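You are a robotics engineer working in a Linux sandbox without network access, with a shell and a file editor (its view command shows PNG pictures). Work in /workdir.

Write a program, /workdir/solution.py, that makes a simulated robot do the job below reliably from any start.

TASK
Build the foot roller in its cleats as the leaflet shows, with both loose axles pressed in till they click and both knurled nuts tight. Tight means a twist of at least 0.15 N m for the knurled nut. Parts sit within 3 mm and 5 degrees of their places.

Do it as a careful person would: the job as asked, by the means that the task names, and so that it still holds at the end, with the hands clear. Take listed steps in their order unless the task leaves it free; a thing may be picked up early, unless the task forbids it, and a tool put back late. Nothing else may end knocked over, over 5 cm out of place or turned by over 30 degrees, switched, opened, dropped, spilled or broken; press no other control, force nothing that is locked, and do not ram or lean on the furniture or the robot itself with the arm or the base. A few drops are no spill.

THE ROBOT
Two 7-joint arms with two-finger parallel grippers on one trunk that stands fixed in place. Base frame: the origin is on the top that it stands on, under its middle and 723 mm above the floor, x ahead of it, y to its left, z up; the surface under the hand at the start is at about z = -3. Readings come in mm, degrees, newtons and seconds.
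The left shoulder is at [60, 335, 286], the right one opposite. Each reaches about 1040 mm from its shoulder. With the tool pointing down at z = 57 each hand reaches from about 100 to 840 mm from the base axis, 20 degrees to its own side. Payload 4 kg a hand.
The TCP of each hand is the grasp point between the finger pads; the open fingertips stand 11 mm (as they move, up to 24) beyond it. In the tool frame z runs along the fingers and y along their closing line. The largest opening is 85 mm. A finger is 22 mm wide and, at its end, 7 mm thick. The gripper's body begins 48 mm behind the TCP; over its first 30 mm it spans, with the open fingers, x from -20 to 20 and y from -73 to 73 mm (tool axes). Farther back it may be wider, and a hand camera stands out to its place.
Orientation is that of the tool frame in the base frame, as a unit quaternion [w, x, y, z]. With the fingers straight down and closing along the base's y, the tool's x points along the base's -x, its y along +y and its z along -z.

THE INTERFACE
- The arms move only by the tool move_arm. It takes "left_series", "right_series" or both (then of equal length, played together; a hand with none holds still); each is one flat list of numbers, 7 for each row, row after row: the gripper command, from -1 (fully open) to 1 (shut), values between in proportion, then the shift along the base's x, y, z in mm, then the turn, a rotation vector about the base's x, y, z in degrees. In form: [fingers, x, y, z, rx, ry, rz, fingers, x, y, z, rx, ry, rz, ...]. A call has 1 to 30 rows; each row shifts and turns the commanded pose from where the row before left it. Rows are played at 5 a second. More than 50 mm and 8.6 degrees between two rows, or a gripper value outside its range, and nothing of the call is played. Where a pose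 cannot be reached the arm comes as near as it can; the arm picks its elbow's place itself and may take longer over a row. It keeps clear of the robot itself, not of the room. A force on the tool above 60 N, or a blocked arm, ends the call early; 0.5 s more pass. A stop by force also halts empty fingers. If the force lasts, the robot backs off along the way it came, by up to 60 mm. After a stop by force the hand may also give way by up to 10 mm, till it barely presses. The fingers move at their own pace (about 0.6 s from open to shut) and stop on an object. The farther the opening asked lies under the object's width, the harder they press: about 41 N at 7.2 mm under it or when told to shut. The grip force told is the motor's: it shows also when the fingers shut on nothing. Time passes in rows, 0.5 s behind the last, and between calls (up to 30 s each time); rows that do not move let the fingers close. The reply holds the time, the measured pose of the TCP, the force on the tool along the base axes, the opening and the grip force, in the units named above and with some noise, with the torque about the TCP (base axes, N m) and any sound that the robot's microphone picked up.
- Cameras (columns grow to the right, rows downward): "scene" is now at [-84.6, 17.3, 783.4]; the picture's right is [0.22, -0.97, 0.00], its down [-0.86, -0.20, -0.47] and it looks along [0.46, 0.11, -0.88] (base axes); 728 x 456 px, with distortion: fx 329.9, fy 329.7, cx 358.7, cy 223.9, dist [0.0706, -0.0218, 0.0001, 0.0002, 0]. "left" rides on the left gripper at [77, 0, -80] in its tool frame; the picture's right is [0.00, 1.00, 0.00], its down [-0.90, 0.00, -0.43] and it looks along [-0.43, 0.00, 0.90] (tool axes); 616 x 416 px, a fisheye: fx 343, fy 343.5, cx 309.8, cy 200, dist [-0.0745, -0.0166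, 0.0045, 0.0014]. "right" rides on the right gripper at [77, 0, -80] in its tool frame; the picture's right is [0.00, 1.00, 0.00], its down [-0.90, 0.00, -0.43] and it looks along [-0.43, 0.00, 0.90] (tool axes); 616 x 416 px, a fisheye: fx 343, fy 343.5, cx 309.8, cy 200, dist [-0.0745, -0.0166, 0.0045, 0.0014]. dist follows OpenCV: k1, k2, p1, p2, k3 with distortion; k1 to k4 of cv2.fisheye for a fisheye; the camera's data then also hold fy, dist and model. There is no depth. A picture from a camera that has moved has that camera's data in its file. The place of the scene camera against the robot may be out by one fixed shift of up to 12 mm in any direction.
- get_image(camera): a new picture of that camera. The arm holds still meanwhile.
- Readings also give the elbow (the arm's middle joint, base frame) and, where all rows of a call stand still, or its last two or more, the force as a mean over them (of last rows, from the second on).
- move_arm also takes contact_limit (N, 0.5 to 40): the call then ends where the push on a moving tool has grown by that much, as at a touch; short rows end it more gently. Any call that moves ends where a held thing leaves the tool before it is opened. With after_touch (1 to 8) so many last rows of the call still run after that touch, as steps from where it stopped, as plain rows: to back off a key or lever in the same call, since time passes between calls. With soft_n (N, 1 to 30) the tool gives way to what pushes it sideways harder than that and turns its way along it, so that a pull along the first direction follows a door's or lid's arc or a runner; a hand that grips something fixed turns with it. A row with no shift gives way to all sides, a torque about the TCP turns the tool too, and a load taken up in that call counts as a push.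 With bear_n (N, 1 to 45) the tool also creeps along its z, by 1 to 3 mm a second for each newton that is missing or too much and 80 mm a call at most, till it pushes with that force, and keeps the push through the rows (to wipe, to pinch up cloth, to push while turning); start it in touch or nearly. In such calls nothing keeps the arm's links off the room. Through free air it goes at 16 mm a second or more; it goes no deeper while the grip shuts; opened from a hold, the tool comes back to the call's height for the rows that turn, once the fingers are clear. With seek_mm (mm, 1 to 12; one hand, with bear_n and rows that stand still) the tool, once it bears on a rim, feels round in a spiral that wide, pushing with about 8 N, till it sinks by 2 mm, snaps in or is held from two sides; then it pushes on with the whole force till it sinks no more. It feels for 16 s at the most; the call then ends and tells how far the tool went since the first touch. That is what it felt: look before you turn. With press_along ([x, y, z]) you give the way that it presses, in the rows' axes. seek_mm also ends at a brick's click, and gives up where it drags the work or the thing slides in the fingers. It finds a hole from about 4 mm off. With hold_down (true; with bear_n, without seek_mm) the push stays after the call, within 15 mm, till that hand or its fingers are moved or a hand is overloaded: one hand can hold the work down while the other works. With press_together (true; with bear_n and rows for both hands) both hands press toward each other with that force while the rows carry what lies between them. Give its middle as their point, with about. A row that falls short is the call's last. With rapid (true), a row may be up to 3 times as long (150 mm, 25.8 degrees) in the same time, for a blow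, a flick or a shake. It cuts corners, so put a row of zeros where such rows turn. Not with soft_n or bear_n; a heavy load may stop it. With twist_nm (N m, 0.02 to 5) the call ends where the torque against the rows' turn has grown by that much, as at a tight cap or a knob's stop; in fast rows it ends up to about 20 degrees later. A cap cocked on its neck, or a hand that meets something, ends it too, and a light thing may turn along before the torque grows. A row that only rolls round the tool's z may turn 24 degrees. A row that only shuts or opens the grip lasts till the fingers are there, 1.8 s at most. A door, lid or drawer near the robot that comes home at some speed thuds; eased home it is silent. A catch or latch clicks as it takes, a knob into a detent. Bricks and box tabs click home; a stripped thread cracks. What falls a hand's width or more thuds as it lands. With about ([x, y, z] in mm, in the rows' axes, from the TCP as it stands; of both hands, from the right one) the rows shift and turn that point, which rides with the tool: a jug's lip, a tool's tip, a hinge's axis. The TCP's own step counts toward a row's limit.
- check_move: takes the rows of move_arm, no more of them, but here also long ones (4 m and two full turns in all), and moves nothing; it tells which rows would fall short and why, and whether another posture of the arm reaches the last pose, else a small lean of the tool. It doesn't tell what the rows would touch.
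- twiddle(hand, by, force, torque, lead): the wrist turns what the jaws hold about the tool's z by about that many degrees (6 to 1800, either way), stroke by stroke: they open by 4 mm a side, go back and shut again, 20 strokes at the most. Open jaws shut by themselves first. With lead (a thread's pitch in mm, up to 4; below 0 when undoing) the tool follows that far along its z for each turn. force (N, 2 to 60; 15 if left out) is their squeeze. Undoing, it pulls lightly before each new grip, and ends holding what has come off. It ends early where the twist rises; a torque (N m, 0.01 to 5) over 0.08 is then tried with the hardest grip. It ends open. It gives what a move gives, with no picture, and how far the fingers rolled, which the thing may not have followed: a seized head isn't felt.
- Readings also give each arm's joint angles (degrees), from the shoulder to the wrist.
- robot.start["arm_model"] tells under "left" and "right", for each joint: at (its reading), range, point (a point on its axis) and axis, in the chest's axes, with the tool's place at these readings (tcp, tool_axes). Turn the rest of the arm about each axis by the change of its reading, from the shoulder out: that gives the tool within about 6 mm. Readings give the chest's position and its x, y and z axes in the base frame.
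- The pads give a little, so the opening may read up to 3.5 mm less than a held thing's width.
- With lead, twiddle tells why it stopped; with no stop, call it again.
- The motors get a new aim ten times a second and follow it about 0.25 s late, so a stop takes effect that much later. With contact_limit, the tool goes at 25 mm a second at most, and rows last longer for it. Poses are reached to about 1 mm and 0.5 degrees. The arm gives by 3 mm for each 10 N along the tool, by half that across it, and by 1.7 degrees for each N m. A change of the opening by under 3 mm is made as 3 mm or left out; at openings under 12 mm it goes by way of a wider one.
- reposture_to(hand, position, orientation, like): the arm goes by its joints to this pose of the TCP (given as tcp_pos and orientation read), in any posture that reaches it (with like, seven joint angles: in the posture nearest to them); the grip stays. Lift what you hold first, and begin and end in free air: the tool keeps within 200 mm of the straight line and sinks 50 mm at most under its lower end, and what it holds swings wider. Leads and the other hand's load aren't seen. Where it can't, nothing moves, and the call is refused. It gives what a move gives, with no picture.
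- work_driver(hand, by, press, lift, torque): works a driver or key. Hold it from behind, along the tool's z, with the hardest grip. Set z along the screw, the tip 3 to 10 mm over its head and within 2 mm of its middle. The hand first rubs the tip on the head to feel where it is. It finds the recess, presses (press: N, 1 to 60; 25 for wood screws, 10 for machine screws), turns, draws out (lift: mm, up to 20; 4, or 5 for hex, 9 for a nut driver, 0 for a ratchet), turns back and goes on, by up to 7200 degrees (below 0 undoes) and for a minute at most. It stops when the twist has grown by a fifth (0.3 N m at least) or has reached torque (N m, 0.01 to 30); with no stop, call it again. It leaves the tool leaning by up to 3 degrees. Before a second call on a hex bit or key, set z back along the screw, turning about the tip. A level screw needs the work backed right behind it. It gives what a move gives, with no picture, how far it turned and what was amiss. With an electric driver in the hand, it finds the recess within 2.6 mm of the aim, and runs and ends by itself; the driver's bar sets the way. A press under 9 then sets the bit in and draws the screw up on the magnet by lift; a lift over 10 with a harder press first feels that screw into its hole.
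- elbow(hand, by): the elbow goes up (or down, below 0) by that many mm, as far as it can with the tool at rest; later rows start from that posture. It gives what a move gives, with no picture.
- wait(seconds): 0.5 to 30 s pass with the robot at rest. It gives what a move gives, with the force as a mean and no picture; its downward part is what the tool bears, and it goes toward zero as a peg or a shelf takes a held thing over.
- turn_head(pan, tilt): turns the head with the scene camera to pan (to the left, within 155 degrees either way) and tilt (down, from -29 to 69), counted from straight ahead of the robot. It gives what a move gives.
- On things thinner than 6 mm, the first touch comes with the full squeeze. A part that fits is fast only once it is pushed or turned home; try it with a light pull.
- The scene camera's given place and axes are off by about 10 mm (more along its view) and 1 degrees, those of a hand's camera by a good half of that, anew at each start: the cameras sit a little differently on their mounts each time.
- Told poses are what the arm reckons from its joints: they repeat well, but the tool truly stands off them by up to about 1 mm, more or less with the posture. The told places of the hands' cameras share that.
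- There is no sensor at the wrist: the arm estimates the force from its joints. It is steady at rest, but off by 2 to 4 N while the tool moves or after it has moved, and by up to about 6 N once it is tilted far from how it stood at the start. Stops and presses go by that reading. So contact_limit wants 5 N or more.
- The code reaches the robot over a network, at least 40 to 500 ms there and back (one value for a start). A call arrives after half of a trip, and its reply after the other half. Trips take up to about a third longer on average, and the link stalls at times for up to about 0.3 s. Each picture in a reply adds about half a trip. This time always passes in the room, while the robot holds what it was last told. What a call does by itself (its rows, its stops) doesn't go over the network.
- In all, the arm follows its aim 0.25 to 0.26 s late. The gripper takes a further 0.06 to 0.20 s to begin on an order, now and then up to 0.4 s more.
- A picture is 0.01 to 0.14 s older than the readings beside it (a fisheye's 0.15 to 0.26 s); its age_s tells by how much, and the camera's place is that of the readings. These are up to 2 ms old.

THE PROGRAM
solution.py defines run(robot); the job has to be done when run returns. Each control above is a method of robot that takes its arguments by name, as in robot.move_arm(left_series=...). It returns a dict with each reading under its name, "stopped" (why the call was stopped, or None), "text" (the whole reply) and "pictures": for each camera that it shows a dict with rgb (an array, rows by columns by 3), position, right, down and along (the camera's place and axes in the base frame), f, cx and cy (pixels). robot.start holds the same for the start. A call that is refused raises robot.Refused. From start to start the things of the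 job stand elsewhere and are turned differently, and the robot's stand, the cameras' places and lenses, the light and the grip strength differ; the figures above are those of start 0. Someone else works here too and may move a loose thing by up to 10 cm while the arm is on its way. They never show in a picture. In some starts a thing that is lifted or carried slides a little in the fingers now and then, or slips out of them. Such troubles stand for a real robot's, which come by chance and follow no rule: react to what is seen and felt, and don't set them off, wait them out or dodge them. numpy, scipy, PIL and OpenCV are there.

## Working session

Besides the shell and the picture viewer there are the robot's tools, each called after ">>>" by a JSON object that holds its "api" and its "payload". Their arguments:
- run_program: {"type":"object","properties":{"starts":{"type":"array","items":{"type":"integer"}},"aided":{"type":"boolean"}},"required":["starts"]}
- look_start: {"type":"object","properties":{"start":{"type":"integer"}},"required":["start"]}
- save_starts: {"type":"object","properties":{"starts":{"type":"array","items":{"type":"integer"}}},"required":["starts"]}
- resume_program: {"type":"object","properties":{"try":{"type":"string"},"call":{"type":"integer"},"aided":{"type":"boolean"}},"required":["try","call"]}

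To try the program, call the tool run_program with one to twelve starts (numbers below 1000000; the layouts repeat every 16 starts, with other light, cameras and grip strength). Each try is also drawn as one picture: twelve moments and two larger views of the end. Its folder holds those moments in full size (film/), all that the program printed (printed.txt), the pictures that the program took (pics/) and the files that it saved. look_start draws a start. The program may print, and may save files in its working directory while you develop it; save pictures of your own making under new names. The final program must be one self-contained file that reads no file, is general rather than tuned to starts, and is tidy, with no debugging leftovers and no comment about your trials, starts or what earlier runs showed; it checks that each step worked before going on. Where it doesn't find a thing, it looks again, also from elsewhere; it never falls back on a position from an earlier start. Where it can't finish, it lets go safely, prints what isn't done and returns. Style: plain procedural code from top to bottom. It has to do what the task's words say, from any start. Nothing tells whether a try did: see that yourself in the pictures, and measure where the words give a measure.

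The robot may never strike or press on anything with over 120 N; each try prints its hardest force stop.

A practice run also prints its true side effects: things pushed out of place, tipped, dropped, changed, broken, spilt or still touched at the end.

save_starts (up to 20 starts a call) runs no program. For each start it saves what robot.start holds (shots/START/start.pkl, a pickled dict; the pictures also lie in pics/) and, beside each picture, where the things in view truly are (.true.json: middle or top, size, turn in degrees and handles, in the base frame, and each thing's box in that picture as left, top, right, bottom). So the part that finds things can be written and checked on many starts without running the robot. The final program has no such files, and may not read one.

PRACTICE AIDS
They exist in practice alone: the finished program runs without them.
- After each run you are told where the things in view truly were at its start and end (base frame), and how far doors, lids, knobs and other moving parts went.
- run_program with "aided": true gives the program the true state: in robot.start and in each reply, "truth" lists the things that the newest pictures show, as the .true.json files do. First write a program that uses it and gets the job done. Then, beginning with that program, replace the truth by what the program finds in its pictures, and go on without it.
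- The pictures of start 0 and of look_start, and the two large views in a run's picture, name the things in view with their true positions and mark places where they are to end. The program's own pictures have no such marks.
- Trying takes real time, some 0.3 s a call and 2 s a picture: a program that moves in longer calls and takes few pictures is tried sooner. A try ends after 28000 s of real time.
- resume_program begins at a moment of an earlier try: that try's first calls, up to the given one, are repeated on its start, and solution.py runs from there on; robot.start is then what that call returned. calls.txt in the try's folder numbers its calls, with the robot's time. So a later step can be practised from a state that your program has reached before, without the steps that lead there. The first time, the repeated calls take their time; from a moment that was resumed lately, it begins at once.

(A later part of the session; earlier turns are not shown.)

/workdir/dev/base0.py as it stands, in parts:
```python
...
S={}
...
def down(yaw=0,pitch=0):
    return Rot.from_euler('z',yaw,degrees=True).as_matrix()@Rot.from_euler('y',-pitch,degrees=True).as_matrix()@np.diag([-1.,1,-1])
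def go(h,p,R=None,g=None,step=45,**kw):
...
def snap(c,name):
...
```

>>> {"api": "run_program", "payload": {"starts": [0], "aided": true}}

```text
start 0: the program ran to its end; ended at 35 s after 36 calls; force stops 0; side effects: none; picture: runs/002_start0/film.png
truly, at the start (base frame, mm): fluted roller middle [307.0, 573.0, 9.0], turned -11.0 degrees; fluted roller middle [299.0, 437.0, 23.0], turned -97.0 degrees; fluted roller middle [362.0, 350.0, 23.0], turned 83.0 degrees; fluted roller middle [244.0, 572.0, 16.0], turned -178.0 degrees; fluted roller middle [386.0, 491.0, 23.0], turned -152.0 degrees; fluted roller middle [509.0, 508.0, 23.0], turned -157.0 degrees; fluted roller middle [562.0, 361.0, 13.0], turned -96.0 degrees; fluted roller middle [472.0, 367.0, 23.0], turned 41.0 degrees; grooved roller middle [183.0, 53.0, 27.0], turned 60.0 degrees; grooved roller middle [280.0, -31.0, 27.0], turned 73.0 degrees; grooved roller middle [198.0, -120.0, 27.0], turned -109.0 degrees; grooved roller middle [256.0, 99.0, 27.0], turned 16.0 degrees; grooved roller middle [182.0, -306.0, 13.0], turned -18.0 degrees; grooved roller middle [353.0, -308.0, 20.0], turned -140.0 degrees; drilled cheek middle [334.0, 279.0, 18.0], turned -7.0 degrees; wooden axle middle [426.0, -94.0, 76.0], turned -97.0 degrees
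truly, at the end (base frame, mm): fluted roller middle [307.0, 573.0, 9.0], turned -11.0 degrees; fluted roller middle [299.0, 437.0, 23.0], turned -97.0 degrees; fluted roller middle [362.0, 350.0, 23.0], turned 83.0 degrees; fluted roller middle [244.0, 572.0, 16.0], turned -178.0 degrees; fluted roller middle [386.0, 491.0, 23.0], turned -152.0 degrees; fluted roller middle [509.0, 508.0, 23.0], turned -157.0 degrees; fluted roller middle [562.0, 361.0, 13.0], turned -96.0 degrees; fluted roller middle [472.0, 367.0, 23.0], turned 41.0 degrees; grooved roller middle [183.0, 53.0, 27.0], turned 60.0 degrees; grooved roller middle [280.0, -31.0, 27.0], turned 73.0 degrees; grooved roller middle [198.0, -120.0, 27.0], turned -109.0 degrees; grooved roller middle [256.0, 99.0, 27.0], turned 16.0 degrees; grooved roller middle [182.0, -306.0, 13.0], turned -18.0 degrees; grooved roller middle [353.0, -308.0, 20.0], turned -140.0 degrees; drilled cheek middle [334.0, 279.0, 18.0], turned -7.0 degrees; wooden axle middle [426.0, -94.0, 76.0], turned -97.0 degrees
, 0.4]
snap leaf6 0.81 ['stopped', 'text', 'taken', 'truth', 'pictures']
go right [400 150 300] -> [401.0, 149.6, 301.5] None [] 0.83 13.5 [50.9, 40.5, -8.9, 49.1, 5.9, 90.1, 122.8] [0.4, 0.2, 0.0]
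snap fix0 0.65 ['stopped', 'text', 'taken', 'truth', 'pictures']
go right [330 170 220] -> [329.8, 171.4, 217.8] None [] 1.0 15.5 [56.4, 39.9, -10.1, 65.8, 6.4, 74.8, 114.0] [-0.6, -0.3, 0.7]
snap fix1 0.65 ['stopped', 'text', 'taken', 'truth', 'pictures']
go right [330 130 220] -> [329.7, 128.7, 220.7] None [] 1.62 18.9 [27.9, 52.9, -72.7, 74.0, 50.1, 86.6, 175.0] [-0.6, -0.2, 1.5]
snap fix2 1.07 ['stopped', 'text', 'taken', 'truth', 'pictures']
go right [330  70 150] -> [330.1, 69.9, 149.7] None [] 0.82 20.4 [-5.5, 61.2, -86.6, 116.6, 76.4, 46.2, 157.6] [0.4, -1.2, 1.4]
snap fix3 0.82 ['stopped', 'text', 'taken', 'truth', 'pictures']
go right [ 330 -100  220] -> [330.1, -100.6, 221.7] None [] 1.69 23.4 [-13.4, 34.2, -80.7, 108.5, 36.3, 69.4, 100.1] [-0.6, 0.8, -0.3]
go right [ 380 -130  200] -> [379.4, -129.8, 199.6] None [] 0.63 24.5 [-16.4, 32.1, -76.9, 114.4, 46.6, 61.2, 98.5] [-0.4, 0.2, -0.1]
snap ax0 0.92 ['stopped', 'text', 'taken', 'truth', 'pictures']
go right [ 450 -270  200] -> [413.7, -194.6, 200.2] stopped in row 4 (right hand): the arm was blocked (upper arm on something outside); the commanded pose is now the measured one [] 1.23 26.6 [-28.3, 33.0, -74.9, 111.2, 41.3, 62.0, 117.2] [-0.4, -0.2, -0.8]
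snap nut0 0.71 ['stopped', 'text', 'taken', 'truth', 'pictures']
go right [ 480 -270   80] -> [480.3, -270.4, 80.1] None [] 1.02 28.6 [-24.9, 45.1, -51.1, 107.5, 45.5, 50.3, 90.6] [-1.6, -0.1, 0.7]
snap nut1 0.67 ['stopped', 'text', 'taken', 'truth', 'pictures']
go right [ 400 -270  250] -> [469.4, -263.3, 91.7] stopped in row 2 (right hand): the arm was blocked; the commanded pose is now the measured one [] 0.52 29.7 [-25.4, 44.1, -53.5, 108.1, 44.6, 52.1, 94.3] [-1.7, -0.2, -1.5]
go left [440 545  80] -> [440.3, 545.9, 79.2] None [] 1.05 31.5 [-9.7, 36.8, 29.6, 107.0, -25.7, 43.0, -126.5] [0.0, 0.4, -0.6]
snap nut2 0.67 ['stopped', 'text', 'taken', 'truth', 'pictures']
go left [250 570  80] -> [249.2, 569.7, 80.8] None [] 0.82 33.1 [-30.5, 24.6, 28.1, 131.4, -24.6, 28.7, -101.8] [0.5, 0.4, -1.6]
snap tilt 0.66 ['stopped', 'text', 'taken', 'truth', 'pictures']
go left [440 545 250] -> [439.8, 545.3, 250.2] None [] 0.93 35.0 [-4.3, 22.3, 36.0, 93.1, -13.6, 69.1, -137.0] [-1.1, 0.3, -1.1]
snap sc 0.82 ['stopped', 'text', 'taken', 'truth', 'pictures']
```

```bash
cd /workdir/runs/002_start0; ls . pics film; head -50 printed.txt; cat calls.txt | cut -c1-200 | head -20
```

```text
.:
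ax0.pkl
ax0.png
calls.txt
film
film.png
fix0.pkl
fix0.png
fix1.pkl
fix1.png
fix2.pkl
fix2.png
fix3.pkl
fix3.png
leaf0.pkl
leaf0.png
leaf1.pkl
leaf1.png
leaf2.pkl
leaf2.png
leaf3.pkl
leaf3.png
leaf4.pkl
leaf4.png
leaf5.pkl
leaf5.png
leaf6.pkl
leaf6.png
nut0.pkl
nut0.png
nut1.pkl
nut1.png
nut2.pkl
nut2.png
pics
printed.txt
sc.pkl
sc.png
solution.py
tilt.pkl
tilt.png

film:
00_0s.png
01_6s.png
02_6s.png
03_12s.png
04_19s.png
05_24s.png
06_24s.png
07_30s.png
08_35s.png
09_35s.png
10_35s.png
11_35s.png

pics:
000_left.json
000_left.png
000_right.json
000_right.png
000_scene.json
000_scene.png
002_right.json
002_right.png
004_right.json
004_right.png
007_right.json
007_right.png
009_right.json
009_right.png
011_right.json
011_right.png
013_right.json
013_right.png
016_right.json
016_right.png
018_right.json
018_right.png
020_right.json
020_right.png
023_right.json
023_right.png
025_right.json
025_right.png
029_right.json
029_right.png
031_right.json
031_right.png
033_right.json
033_right.png
037_left.json
037_left.png
039_left.json
039_left.png
042_scene.json
042_scene.png
go right [400 100 330] -> [400.2, 100.1, 330.4] None [] 0.86 1.6 [72.9, 22.2, 5.6, 84.7, 33.9, 63.3, 99.3] [-2.0, -0.5, -0.7]
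clock: 1.6
left_tcp_pos: [451.9, 507.8, 317.3]
left_orientation: [0.0, 0.0, 1.0, 0.0]
left_wrist_force: [0.0, 0.0, 0.0]
left_torque: [0.0, -0.01, 0.0]
left_grip_width: 85.2
left_finger_force: 0.0
left_joint angles: [1.5, 18.5, 36.6, 85.4, -11.0, 79.8, -144.4]
left_elbow: [196.9, 333.1, 684.0]
right_tcp_pos: [400.2, 100.1, 330.4]
right_orientation: [0.3, -0.001, 0.954, -0.001]
right_wrist_force: [-2.0, -0.5, -0.7]
right_torque: [-0.06, -0.41, -0.11]
right_grip_width: 85.2
right_finger_force: 0.0
right_joint angles: [72.9, 22.2, 5.6, 84.7, 33.9, 63.3, 99.3]
right_elbow: [112.1, -178.9, 675.1]
right joints allow a turn about the tool's z of: [320.0, -80.0]
chest position: [-0.0, -0.0, 285.8]
chest axes: [[1.0, 0.0, 0.0], [0.0, 1.0, 0.0], [0.0, 0.0, 1.0]]
head pan, tilt: [12.9, 61.8]
snap leaf0 0.8 ['stopped', 'text', 'taken', 'truth', 'pictures']
go right [540 210 290] -> [539.9, 210.4, 290.0] None [] 1.21 4.0 [62.7, 46.5, 5.2, 49.4, 28.2, 67.6, 113.3] [-1.1, -0.4, -0.6]
snap leaf1 0.68 ['stopped', 'text', 'taken', 'truth', 'pictures']
go right [540 110 290] -> [540.3, 110.8, 288.7] None [] 1.0 6.0 [58.3, 33.7, 5.2, 73.7, 30.9, 54.9, 111.5] [-0.3, -0.1, -0.5]
snap leaf2 0.92 ['stopped', 'text', 'taken', 'truth', 'pictures']
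go right [540   0 290] -> [539.6, -0.5, 290.7] None [] 0.72 7.3 [52.2, 22.4, 7.2, 92.1, 31.4, 44.7, 115.4] [-1.4, 0.0, -0.4]
snap leaf3 0.77 ['stopped', 'text', 'taken', 'truth', 'pictures']
go right [540   0 215] -> [540.2, -0.3, 214.6] None [] 0.68 8.5 [54.9, 28.0, 10.6, 99.5, 38.3, 33.7, 104.6] [-0.8, -1.2, -0.6]
snap leaf4 0.69 ['stopped', 'text', 'taken', 'truth', 'pictures']
go right [540 110 215] -> [540.3, 109.0, 215.9] None [] 1.09 10.6 [60.2, 37.7, 8.4, 80.8, 33.0, 45.3, 105.2] [-2.1, -1.0, -0.5]
snap leaf5 0.65 ['stopped', 'text', 'taken', 'truth', 'pictures']
go right [540 210 215] -> [539.3, 210.6, 214.4] None [] 0.63 11.8 [63.1, 49.4, 5.6, 57.3, 30.4, 58.8, 106.9] [-1.3, 0.3, 0.4]
snap leaf6 0.81 ['stopped', 'text', 'taken', 'truth', 'pictures']
go right [400 150 300] -> [401.0, 149.6, 301.5] None [] 0.83 13.5 [50.9, 40.5, -8.9, 49.1, 5.9, 90.1, 122.8] [0.4, 0.2, 0.0]
snap fix0 0.65 ['stopped', 'text', 'taken', 'truth', 'pictures']
go right [330 170 220] -> [329.8, 171.4, 217.8] None [] 1.0 15.5 [56.4, 39.9, -10.1, 65.8, 6.4, 74.8, 114.0] [-0.6, -0.3, 0.7]
snap fix1 0.65 ['stopped', 'text', 'taken', 'truth', 'pictures']
go right [330 130 220] -> [329.7, 128.7, 220.7] None [] 1.62 18.9 [27.9, 52.9, -72.7, 74.0, 50.1, 86.6, 175.0] [-0.6, -0.2, 1.5]
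snap fix2 1.07 ['stopped', 'text', 'taken', 'truth', 'pictures']
go right [330  70 150] -> [330.1, 69.9, 149.7] None [] 0.82 20.4 [-5.5, 61.2, -86.6, 116.6, 76.4, 46.2, 157.6] [0.4, -1.2, 1.4]
snap fix3 0.82 ['stopped', 'text', 'taken', 'truth', 'pictures']
go right [ 330 -100  220] -> [330.1, -100.6, 221.7] None [] 1.69 23.4 [-13.4, 34.2, -80.7, 108.5, 36.3, 69.4, 100.1] [-0.6, 0.8, -0.3]
go right [ 380 -130  200] -> [379.4, -129.8, 199.6] None [] 0.63 24.5 [-16.4, 32.1, -76.9, 114.4, 46.6, 61.2, 98.5] [-0.4, 0.2, -0.1]
snap ax0 0.92 ['stopped', 'text', 'taken', 'truth', 'pictures']
go right [ 450 -270  200] -> [413.7, -194.6, 200.2] stopped in row 4 (right hand): the arm was blocked (upper arm on something outside); the commanded pose is now the measured one [] 1.23 26.6 [-28.3, 33.0, -74.9, 111.2, 41.3, 62.0, 117.2] [-0.4, -0.2, -0.8]
snap nut0 0.71 ['stopped', 'text', 'taken', 'truth', 'pictures']
go right [ 480 -270   80] -> [480.3, -270.4, 80.1] None [] 1.02 28.6 [-24.9, 45.1, -51.1, 107.5, 45.5, 50.3, 90.6] [-1.6, -0.1, 0.7]
snap nut1 0.67 ['stopped', 'text', 'taken', 'truth', 'pictures']
1 1.6 s move_arm
2 1.6 s get_image
3 4.0 s move_arm
4 4.0 s get_image
5 6.0 s move_arm
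6 6.1 s get_image
7 7.3 s move_arm
8 7.4 s get_image
9 8.5 s move_arm
10 8.6 s get_image
11 10.6 s move_arm
12 10.6 s get_image
13 11.8 s move_arm
14 11.9 s get_image
15 13.5 s move_arm
16 13.6 s get_image
17 15.5 s move_arm
18 15.6 s get_image
19 18.9 s move_arm
20 18.9 s get_image
```

View /workdir/runs/002_start0/film.png

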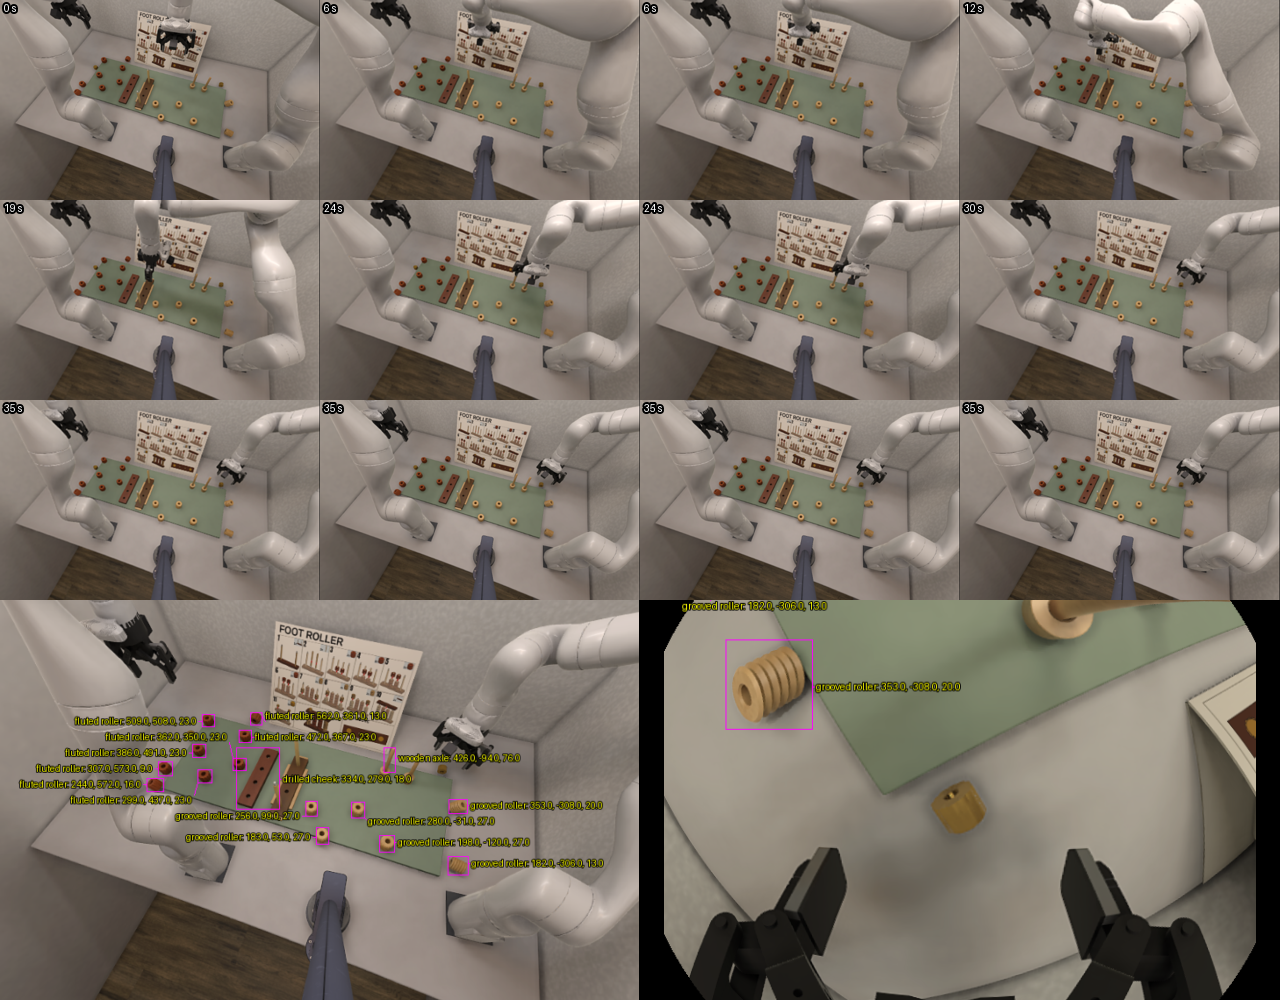

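```bash
cd /workdir; cat > dev/mont.py <<'E'
import sys
from PIL import Image
# usage: mont.py out cols scale rot files...
out,cols,sc,rot=sys.argv[1],int(sys.argv[2]),float(sys.argv[3]),int(sys.argv[4])
ims=[Image.open(f).convert('RGB').rotate(rot,expand=True) for f in sys.argv[5:]]
ims=[i.resize((int(i.width*sc),int(i.height*sc)),Image.LANCZOS) for i in ims]
w=max(i.width for i in ims);h=max(i.height for i in ims)
M=Image.new('RGB',(w*cols,h*((len(ims)+cols-1)//cols)))
for k,i in enumerate(ims): M.paste(i,((k%cols)*w,(k//cols)*h))
M.save(out)
E
R=runs/002_start0; python3 dev/mont.py v/a.png 1 2 180 $R/leaf0.png;  python3 dev/mont.py v/b.png 2 1.4 180 $R/leaf{1,3,6,4}.png
```

```text
(no output)
```

View /workdir/v/b.png

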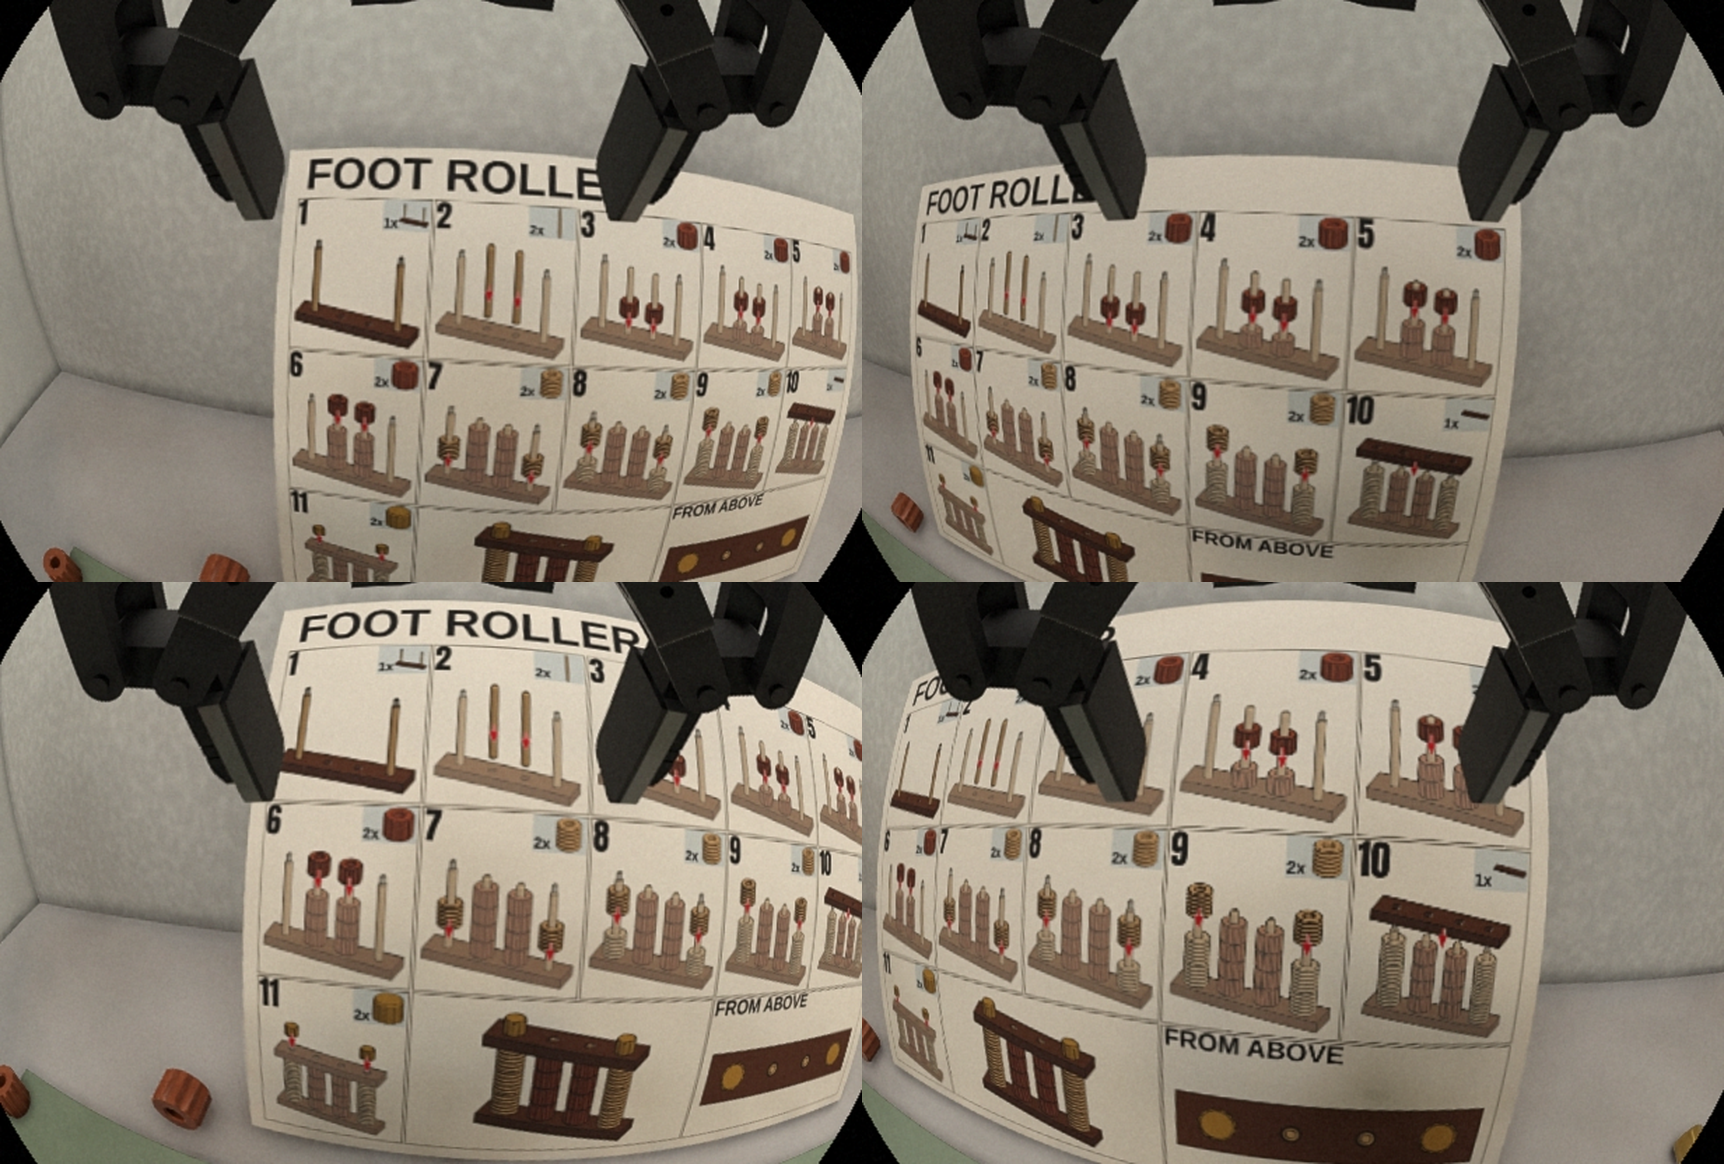

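```bash
cd /workdir; R=runs/002_start0; python3 dev/mont.py v/a.png 2 1.3 0 $R/fix{1,2,3}.png $R/ax0.png $R/nut2.png $R/tilt.png; python3 -c "
import pickle
for n in ['nut1','nut2','fix1','ax0']:
    p,r,t=pickle.load(open('$R/'+n+'.pkl','rb')); print(n,[(x['name'],x['centre']) for x in t])
"
```

```text
nut1 [('fluted roller', [307.0, 573.0, 9.0]), ('fluted roller', [299.0, 437.0, 23.0]), ('fluted roller', [362.0, 350.0, 23.0]), ('fluted roller', [244.0, 572.0, 16.0]), ('fluted roller', [386.0, 491.0, 23.0]), ('fluted roller', [509.0, 508.0, 23.0]), ('fluted roller', [562.0, 361.0, 13.0]), ('fluted roller', [472.0, 367.0, 23.0]), ('grooved roller', [183.0, 53.0, 27.0]), ('grooved roller', [280.0, -31.0, 27.0]), ('grooved roller', [198.0, -120.0, 27.0]), ('grooved roller', [256.0, 99.0, 27.0]), ('grooved roller', [182.0, -306.0, 13.0]), ('grooved roller', [353.0, -308.0, 20.0]), ('drilled cheek', [334.0, 279.0, 18.0]), ('wooden axle', [426.0, -94.0, 76.0])]
nut2 [('fluted roller', [307.0, 573.0, 9.0]), ('fluted roller', [299.0, 437.0, 23.0]), ('fluted roller', [362.0, 350.0, 23.0]), ('fluted roller', [244.0, 572.0, 16.0]), ('fluted roller', [386.0, 491.0, 23.0]), ('fluted roller', [509.0, 508.0, 23.0]), ('fluted roller', [562.0, 361.0, 13.0]), ('fluted roller', [472.0, 367.0, 23.0]), ('grooved roller', [183.0, 53.0, 27.0]), ('grooved roller', [280.0, -31.0, 27.0]), ('grooved roller', [198.0, -120.0, 27.0]), ('grooved roller', [256.0, 99.0, 27.0]), ('grooved roller', [182.0, -306.0, 13.0]), ('grooved roller', [353.0, -308.0, 20.0]), ('drilled cheek', [334.0, 279.0, 18.0]), ('wooden axle', [426.0, -94.0, 76.0])]
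fix1 [('fluted roller', [307.0, 573.0, 9.0]), ('fluted roller', [299.0, 437.0, 23.0]), ('fluted roller', [362.0, 350.0, 23.0]), ('fluted roller', [244.0, 572.0, 16.0]), ('fluted roller', [386.0, 491.0, 23.0]), ('fluted roller', [509.0, 508.0, 23.0]), ('fluted roller', [562.0, 361.0, 13.0]), ('fluted roller', [472.0, 367.0, 23.0]), ('grooved roller', [183.0, 53.0, 27.0]), ('grooved roller', [280.0, -31.0, 27.0]), ('grooved roller', [198.0, -120.0, 27.0]), ('grooved roller', [256.0, 99.0, 27.0]), ('grooved roller', [182.0, -306.0, 13.0]), ('grooved roller', [353.0, -308.0, 20.0]), ('drilled cheek', [334.0, 279.0, 18.0]), ('wooden axle', [426.0, -94.0, 76.0])]
ax0 [('fluted roller', [307.0, 573.0, 9.0]), ('fluted roller', [299.0, 437.0, 23.0]), ('fluted roller', [362.0, 350.0, 23.0]), ('fluted roller', [244.0, 572.0, 16.0]), ('fluted roller', [386.0, 491.0, 23.0]), ('fluted roller', [509.0, 508.0, 23.0]), ('fluted roller', [562.0, 361.0, 13.0]), ('fluted roller', [472.0, 367.0, 23.0]), ('grooved roller', [183.0, 53.0, 27.0]), ('grooved roller', [280.0, -31.0, 27.0]), ('grooved roller', [198.0, -120.0, 27.0]), ('grooved roller', [256.0, 99.0, 27.0]), ('grooved roller', [182.0, -306.0, 13.0]), ('grooved roller', [353.0, -308.0, 20.0]), ('drilled cheek', [334.0, 279.0, 18.0]), ('wooden axle', [426.0, -94.0, 76.0])]
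```

View /workdir/v/a.png

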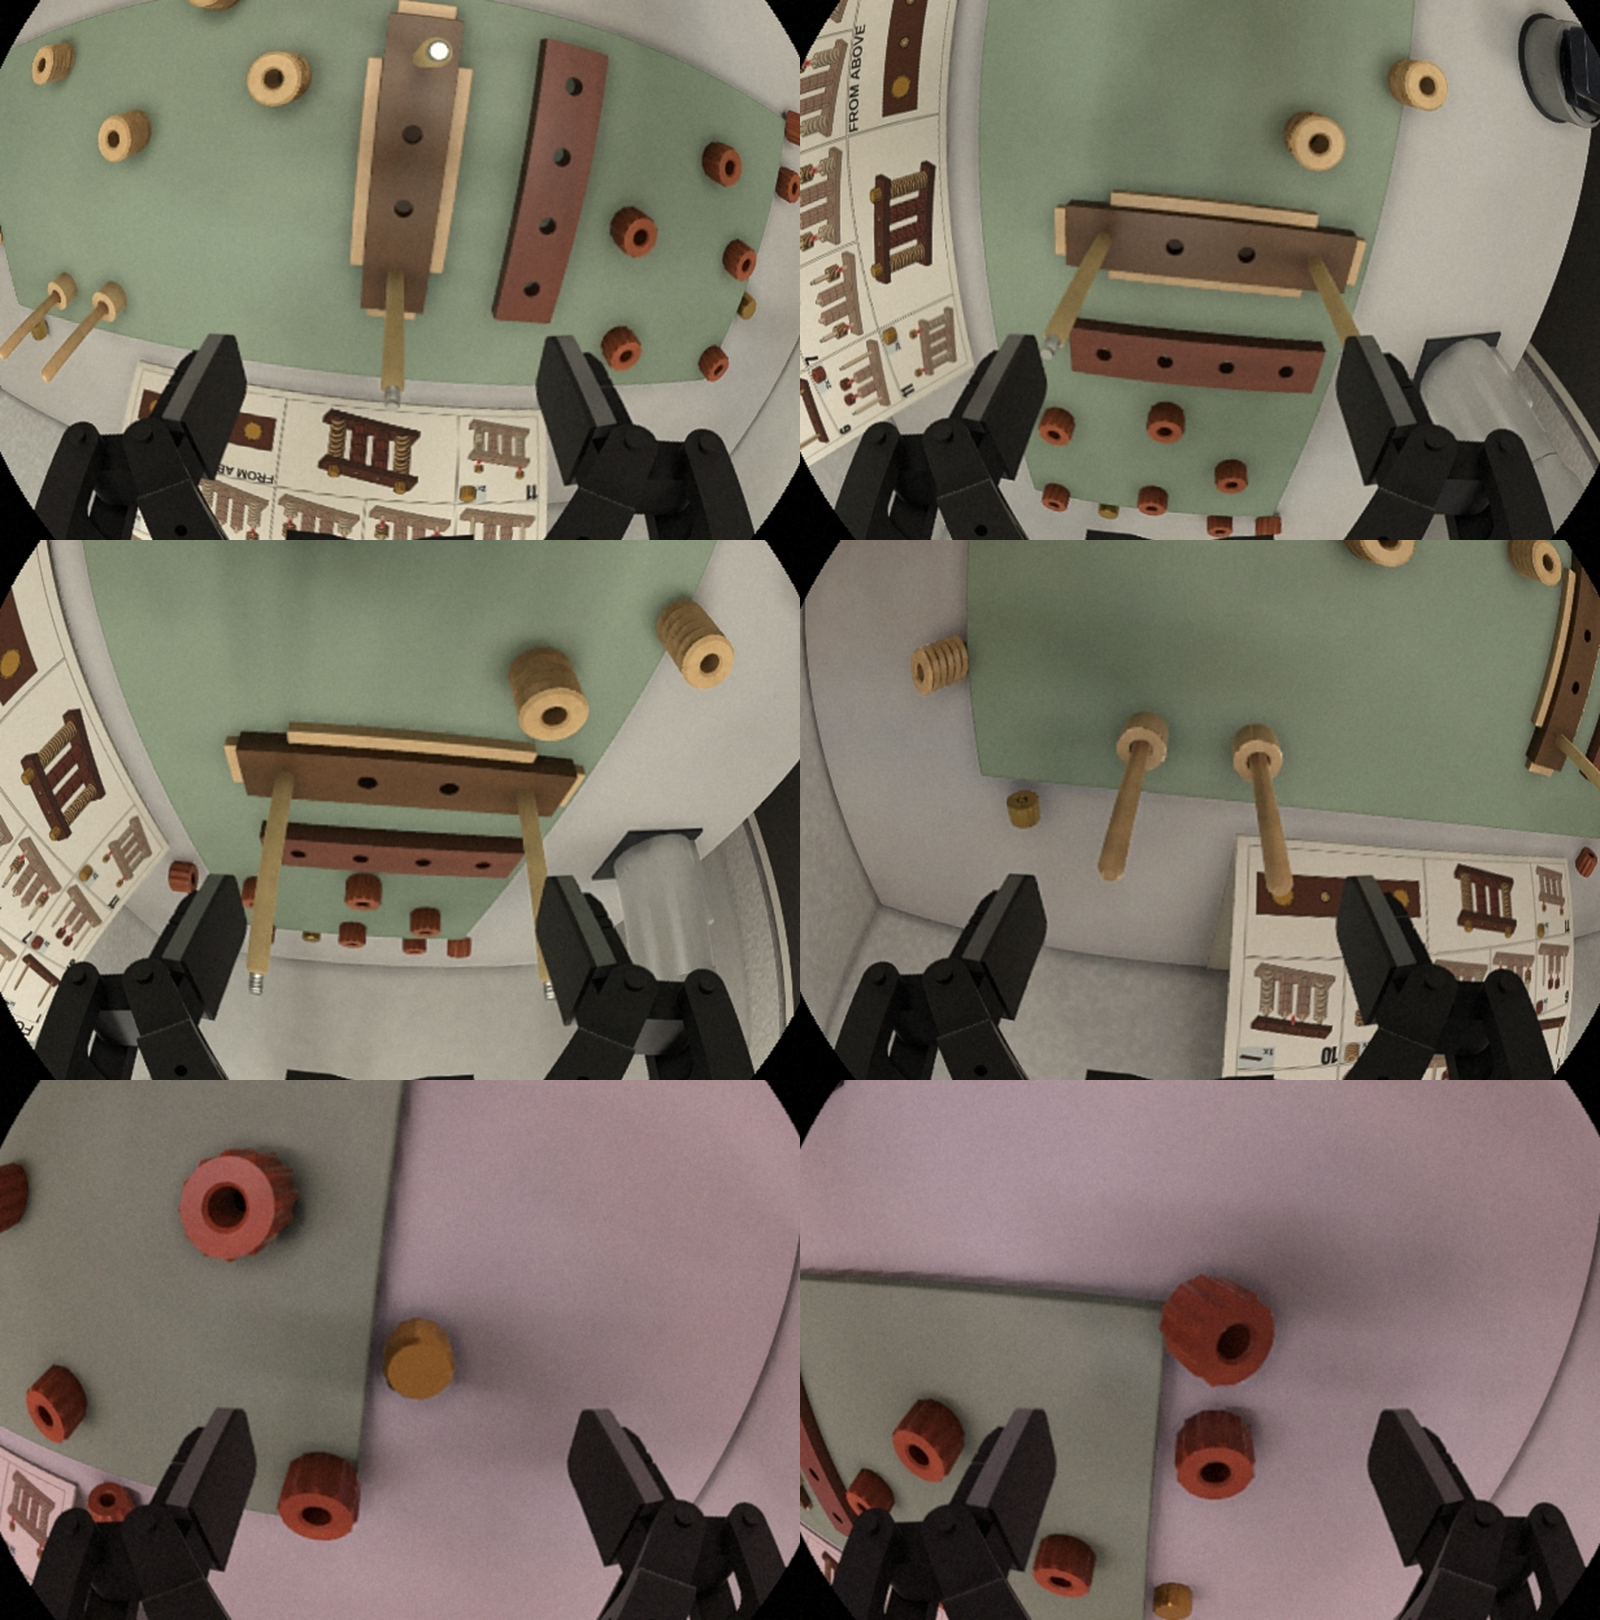

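```bash
cd /workdir; cat > dev/geo.py <<'E'
import numpy as np, cv2, pickle
from scipy.spatial.transform import Rotation as Rot
def project(p,P):
    A=np.array([p['right'],p['down'],p['along']]); c=(np.asarray(P,float)-p['position'])@A.T
    k=p['dist']; r=np.hypot(c[...,0],c[...,1])+1e-9
    if p['model']=='fisheye':
        t=np.arctan2(r,c[...,2]); d=t*(1+k[0]*t**2+k[1]*t**4+k[2]*t**6+k[3]*t**8)
    else:
        t=np.minimum(r/np.maximum(c[...,2],1e-6),1.8); d=t*(1+k[0]*t**2+k[1]*t**4+k[4]*t**6)
    return np.stack([p['cx']+p['f']*d*c[...,0]/r,p['cy']+p['fy']*d*c[...,1]/r],-1)
def ortho(p,z,xr=(-200,950),yr=(-900,1150),res=3):
    X,Y=np.meshgrid(np.arange(xr[1],xr[0],-res),np.arange(yr[1],yr[0],-res),indexing='ij')
    uv=project(p,np.stack([X,Y,0*X+z],-1)).astype(np.float32)
    return cv2.remap(p['rgb'],uv[...,0],uv[...,1],cv2.INTER_LINEAR)
E
cat > /tmp/o.py <<'E'
import sys; sys.path.insert(0,'dev')
from geo import *
ims=[]
for s in range(20):
    d=pickle.load(open(f'shots/{s}/start.pkl','rb')); p=d['pictures']['scene']; l=d['pictures']['left']
    print(s,p['position'],p['f'],p['model'],p['rgb'].shape,l['f'],l['cx'],l['cy'],l['model'],l['rgb'].shape,d['left_tcp_pos'],d['right_tcp_pos'],np.round(l['position']-d['left_tcp_pos']),np.round(l['along'],2),d['left_joint angles'][2],d['right_joint angles'][2],d['arm_model']['left']['point'][0])
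    if s in (0,8,11,13,14,10):
        o=ortho(p,0,res=4)
        for y in range(-800,1150,200): cv2.line(o,((1150-y)//4,0),((1150-y)//4,400),(0,255,255) if y else (255,0,0),1)
        for x in range(0,950,200): cv2.line(o,(0,(950-x)//4),(700,(950-x)//4),(0,255,255) if x else (255,0,0),1)
        ims.append(o)
cv2.imwrite('v/a.png',np.vstack([np.hstack(ims[i:i+2]) for i in (0,2,4)])[:,:,::-1])
E
python3 /tmp/o.py
```

```text
0 [-84.6  17.3 783.4] 329.9 radial (456, 728, 3) 343.0 309.8 200.0 fisheye (416, 616, 3) [451.9, 507.7, 317.4] [374.2, 41.2, 331.5] [-76.   0.  81.] [ 0.43  0.   -0.9 ] 36.6 0.2 [60.0, 330.0, -128.3]
1 [-83.5  -0.9 782.7] 336.6 radial (456, 728, 3) 343.0 309.8 200.0 fisheye (416, 616, 3) [437.1, 141.1, 350.0] [428.4, -168.2, 284.8] [-76.   1.  81.] [ 0.43  0.   -0.9 ] -28.2 -45.6 [60.0, 330.0, -128.3]
2 [-81.4   5.2 784.7] 313.4 radial (456, 728, 3) 343.0 309.8 200.0 fisheye (416, 616, 3) [491.2, 233.5, 282.7] [436.0, -147.8, 267.0] [-76.   0.  82.] [ 0.43 -0.   -0.9 ] -67.2 -35.5 [60.0, 330.0, -128.3]
3 [-87.2   5.7 779.9] 380.6 radial (456, 728, 3) 343.0 309.8 200.0 fisheye (416, 616, 3) [531.3, 426.8, 272.5] [449.5, -95.2, 263.1] [-76.   1.  82.] [ 0.43  0.   -0.9 ] 38.0 -29.1 [60.0, 330.0, -128.3]
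4 [-92.9  -2.6 775.6] 282.1 radial (456, 728, 3) 343.0 309.8 200.0 fisheye (416, 616, 3) [489.0, 237.5, 322.9] [442.1, -125.0, 322.2] [-76.   0.  81.] [ 0.43  0.   -0.9 ] -63.4 -41.2 [60.0, 330.0, -128.3]
5 [-86.2  23.8 783.6] 366.8 radial (456, 728, 3) 343.0 309.8 200.0 fisheye (416, 616, 3) [454.0, 299.2, 290.0] [452.4, -82.3, 338.1] [-78.   0.  80.] [ 0.43 -0.   -0.9 ] -45.8 -22.0 [60.0, 330.0, -128.3]
6 [-86.9  26.  783.7] 330.1 radial (456, 728, 3) 343.0 309.8 200.0 fisheye (416, 616, 3) [507.7, 451.3, 282.3] [375.2, 31.0, 370.2] [-76.   0.  81.] [ 0.43  0.   -0.9 ] 35.7 2.8 [60.0, 330.0, -128.3]
7 [-87.9  15.8 780.5] 369.3 radial (456, 728, 3) 343.0 309.8 200.0 fisheye (416, 616, 3) [488.0, 239.5, 304.4] [477.7, -259.4, 283.5] [-76.   0.  81.] [ 0.43  0.   -0.9 ] -49.6 -70.2 [60.0, 330.0, -128.3]
8 [-77.7  -5.3 788. ] 269.1 radial (456, 728, 3) 343.0 309.8 200.0 fisheye (416, 616, 3) [427.8, 167.6, 347.7] [483.1, -249.0, 332.1] [-76.   1.  82.] [ 0.43  0.   -0.9 ] -39.1 -67.7 [60.0, 330.0, -128.3]
9 [-83.6   7.2 782.9] 291.4 radial (456, 728, 3) 343.0 309.8 200.0 fisheye (416, 616, 3) [503.7, 204.5, 279.5] [437.6, -141.7, 302.6] [-76.   0.  81.] [ 0.43  0.   -0.9 ] -46.3 -40.3 [60.0, 330.0, -128.3]
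10 [-81.7   8.6 784.6] 338.2 radial (456, 728, 3) 343.0 309.8 200.0 fisheye (416, 616, 3) [431.6, 157.5, 296.2] [425.6, -175.5, 360.6] [-76.   0.  81.] [ 0.43  0.   -0.9 ] -36.3 -40.8 [60.0, 330.0, -128.3]
11 [-85.5  30.9 786.3] 358.4 radial (456, 728, 3) 343.0 309.8 200.0 fisheye (416, 616, 3) [168.9, 662.3, 342.1] [370.0, 69.0, 272.1] [-76.   1.  81.] [ 0.43  0.   -0.9 ] 38.1 1.0 [60.0, 330.0, -128.3]
12 [-84.5   7.1 782.2] 302.2 radial (456, 728, 3) 343.0 309.8 200.0 fisheye (416, 616, 3) [397.2, 231.2, 321.1] [433.1, -156.5, 341.3] [-76.   0.  82.] [ 0.43 -0.   -0.9 ] -77.0 -39.8 [60.0, 330.0, -128.3]
13 [-101.5   42.9  779.5] 347.1 radial (456, 728, 3) 343.0 309.8 200.0 fisheye (416, 616, 3) [417.7, 467.8, 345.0] [374.6, 36.0, 356.1] [-76.   0.  81.] [ 0.43 -0.   -0.9 ] 52.4 2.1 [60.0, 330.0, -128.3]
14 [-79.1  -5.7 786.7] 343.1 radial (456, 728, 3) 343.0 309.8 200.0 fisheye (416, 616, 3) [435.5, 146.3, 297.7] [473.7, -266.6, 291.8] [-76.   0.  81.] [ 0.43 -0.   -0.9 ] -36.9 -71.9 [60.0, 330.0, -128.3]
15 [-80.2  14.5 786.7] 288.0 radial (456, 728, 3) 343.0 309.8 200.0 fisheye (416, 616, 3) [347.8, 301.4, 361.0] [375.4, -28.7, 338.8] [-76.   0.  82.] [ 0.43  0.   -0.9 ] 66.4 0.1 [60.0, 330.0, -128.3]
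16 [-81.9   9.6 784.5] 285.5 radial (456, 728, 3) 343.0 309.8 200.0 fisheye (416, 616, 3) [427.0, 566.4, 340.6] [373.1, 46.0, 261.0] [-77.   0.  81.] [ 0.43  0.   -0.9 ] 27.6 1.7 [60.0, 330.0, -128.3]
17 [-89.3   5.5 778.4] 357.6 radial (456, 728, 3) 343.0 309.8 200.0 fisheye (416, 616, 3) [355.0, 123.9, 362.8] [427.8, -168.9, 372.3] [-76.   0.  82.] [ 0.43  0.   -0.9 ] -26.7 -41.0 [60.0, 330.0, -128.3]
18 [-83.    2.7 783.1] 353.0 radial (456, 728, 3) 343.0 309.8 200.0 fisheye (416, 616, 3) [516.4, 270.5, 264.7] [435.9, -146.1, 312.1] [-76.   0.  82.] [ 0.43  0.   -0.9 ] -65.8 -38.7 [60.0, 330.0, -128.3]
19 [-86.9  10.1 780.5] 278.9 radial (456, 728, 3) 343.0 309.8 200.0 fisheye (416, 616, 3) [411.9, 354.9, 306.7] [448.8, -99.6, 271.0] [-77.   0.  81.] [ 0.43 -0.   -0.9 ] 79.7 -28.3 [60.0, 330.0, -128.3]
```

View /workdir/v/a.png

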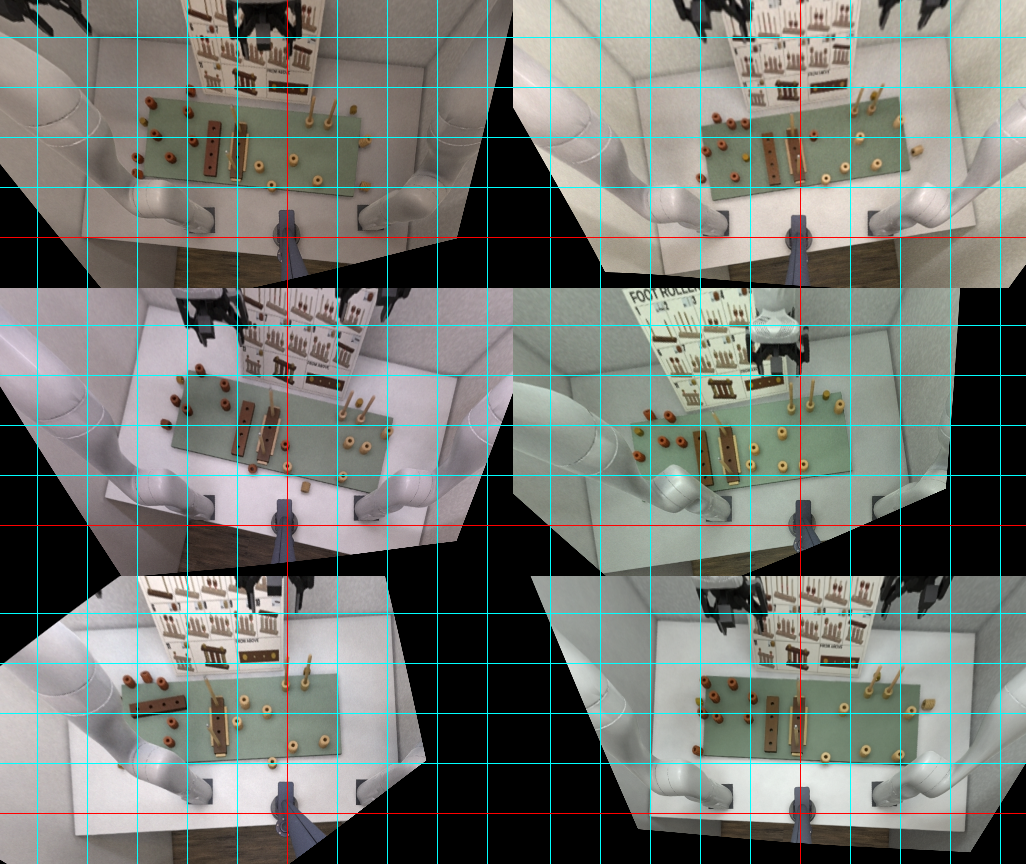

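```bash
cd /workdir; cat > dev/kin0.py <<'E'
def rz(a): return Rot.from_euler('z',a,degrees=True).as_matrix()
def ry(a): return Rot.from_euler('y',a,degrees=True).as_matrix()
SIDE={'left':1,'right':-1}
L1,L2,L3=420.8,314.3,309.5
def fk(h,q):
    s=SIDE[h]; sh=np.array([60,330*s,285.8])
    A=rz(-s*q[0])@ry(q[1]); e=sh+L1*A[:,2]
    A=A@rz(s*q[2])@ry(q[3]); w=e+L2*A[:,2]
    A=A@rz(s*q[4])@ry(q[5])@rz(s*q[6]+180)
    return w+L3*A[:,2],A,e,w
def ik(h,p,R):
    s=SIDE[h]; d=np.array(p)-L3*R[:,2]-[60,330*s,285.8]; n=np.linalg.norm(d)
    c=(n*n-L1*L1-L2*L2)/(2*L1*L2)
    if abs(c)>1: return None
    q4=np.arccos(c); az=np.degrees(np.arctan2(d[1],d[0]))
    q2=np.degrees(np.arccos(d[2]/n)-np.arctan2(L2*np.sin(q4),L1+L2*c)); q4=np.degrees(q4)
    a,b,g=Rot.from_matrix((rz(az)@ry(q2+q4)).T@R@rz(180)).as_euler('ZYZ',degrees=True)
    if abs(a)>90: a,b,g=a-np.sign(a)*180,-b,g-np.sign(g)*180
    return np.array([-s*az,q2,0,q4,s*a,b,s*g])
def rep(h,p,R,like=None):
    q=ik(h,p,R) if like is None else like; x,y,z,w=Rot.from_matrix(R).as_quat(); t=time.time(); c=S['r']['clock']
    try: S['r']=S['robot'].reposture_to(hand=h,position=[float(v) for v in p],orientation=[w,x,y,z],like=[float(v) for v in q])
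    except S['robot'].Refused as e: print('refused',h,p,q,e); return False
    print('rep',h,np.round(p,1),'->',S['r'][h+'_tcp_pos'],S['r']['stopped'],round(time.time()-t,2),round(S['r']['clock']-c,1),np.round(q),S['r'][h+'_joint angles'])
    return True
def wait(h,s=0.5):
    S['r']=S['robot'].wait(seconds=s); print('  wait',S['r'][h+'_tcp_pos'],S['r'][h+'_orientation'],S['r'][h+'_wrist_force'],S['r'][h+'_grip_width'])
E
cat dev/base0.py dev/kin0.py > solution.py; cat >> solution.py <<'E'
def run(robot):
    S['robot']=robot; S['r']=robot.start
    for h in SIDE: print(fk(h,robot.start[h+'_joint angles'])[:2],robot.start[h+'_tcp_pos'])
    for i,(a,b) in enumerate([(0,-29),(90,0),(-90,0),(150,10)]):
        robot.turn_head(pan=a,tilt=b); snap('scene',f'head{i}')
    robot.turn_head(pan=10,tilt=60)
    rep('left',[380,420,330],down(180,0)); print(S['r']['text']); wait('left'); wait('left'); wait('left'); snap('left','l0')
    rep('right',[380,-150,330],down(180,0)); wait('right'); wait('right'); snap('right','r0')
    rep('right',[330,-100,300],down(170,20)); wait('right'); snap('right','r1')
    rep('right',[300,-100,300],down(90,20)); wait('right'); snap('right','r2')
    go('right',[300,-100,250]); wait('right'); wait('right')
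    go('right',[330,-100,250]); wait('right'); wait('right')
    rep('left',[330,200,300],down(180,0)); 
    rep('right',[330,-20,260],down(90,65)); wait('right'); snap('right','r3')
    go('left',[330,200,300],g=0.2); wait('left'); snap('right','r4')
    rep('left',[330,200,300],down(90,0)); wait('left'); snap('right','r5')
    go('left',[330,200,300],g=-1); wait('left'); snap('right','r6')
    go('left',[330,200,300],g=-0.2); wait('left'); snap('right','r7'); snap('left','l7')
    go('left',[330,200,300],g=1); wait('left'); snap('right','r8'); snap('left','l8')
    print(robot.check_move(left_series=[1,-300,-200,0,0,0,0]))
E
```

```text
(no output)
```

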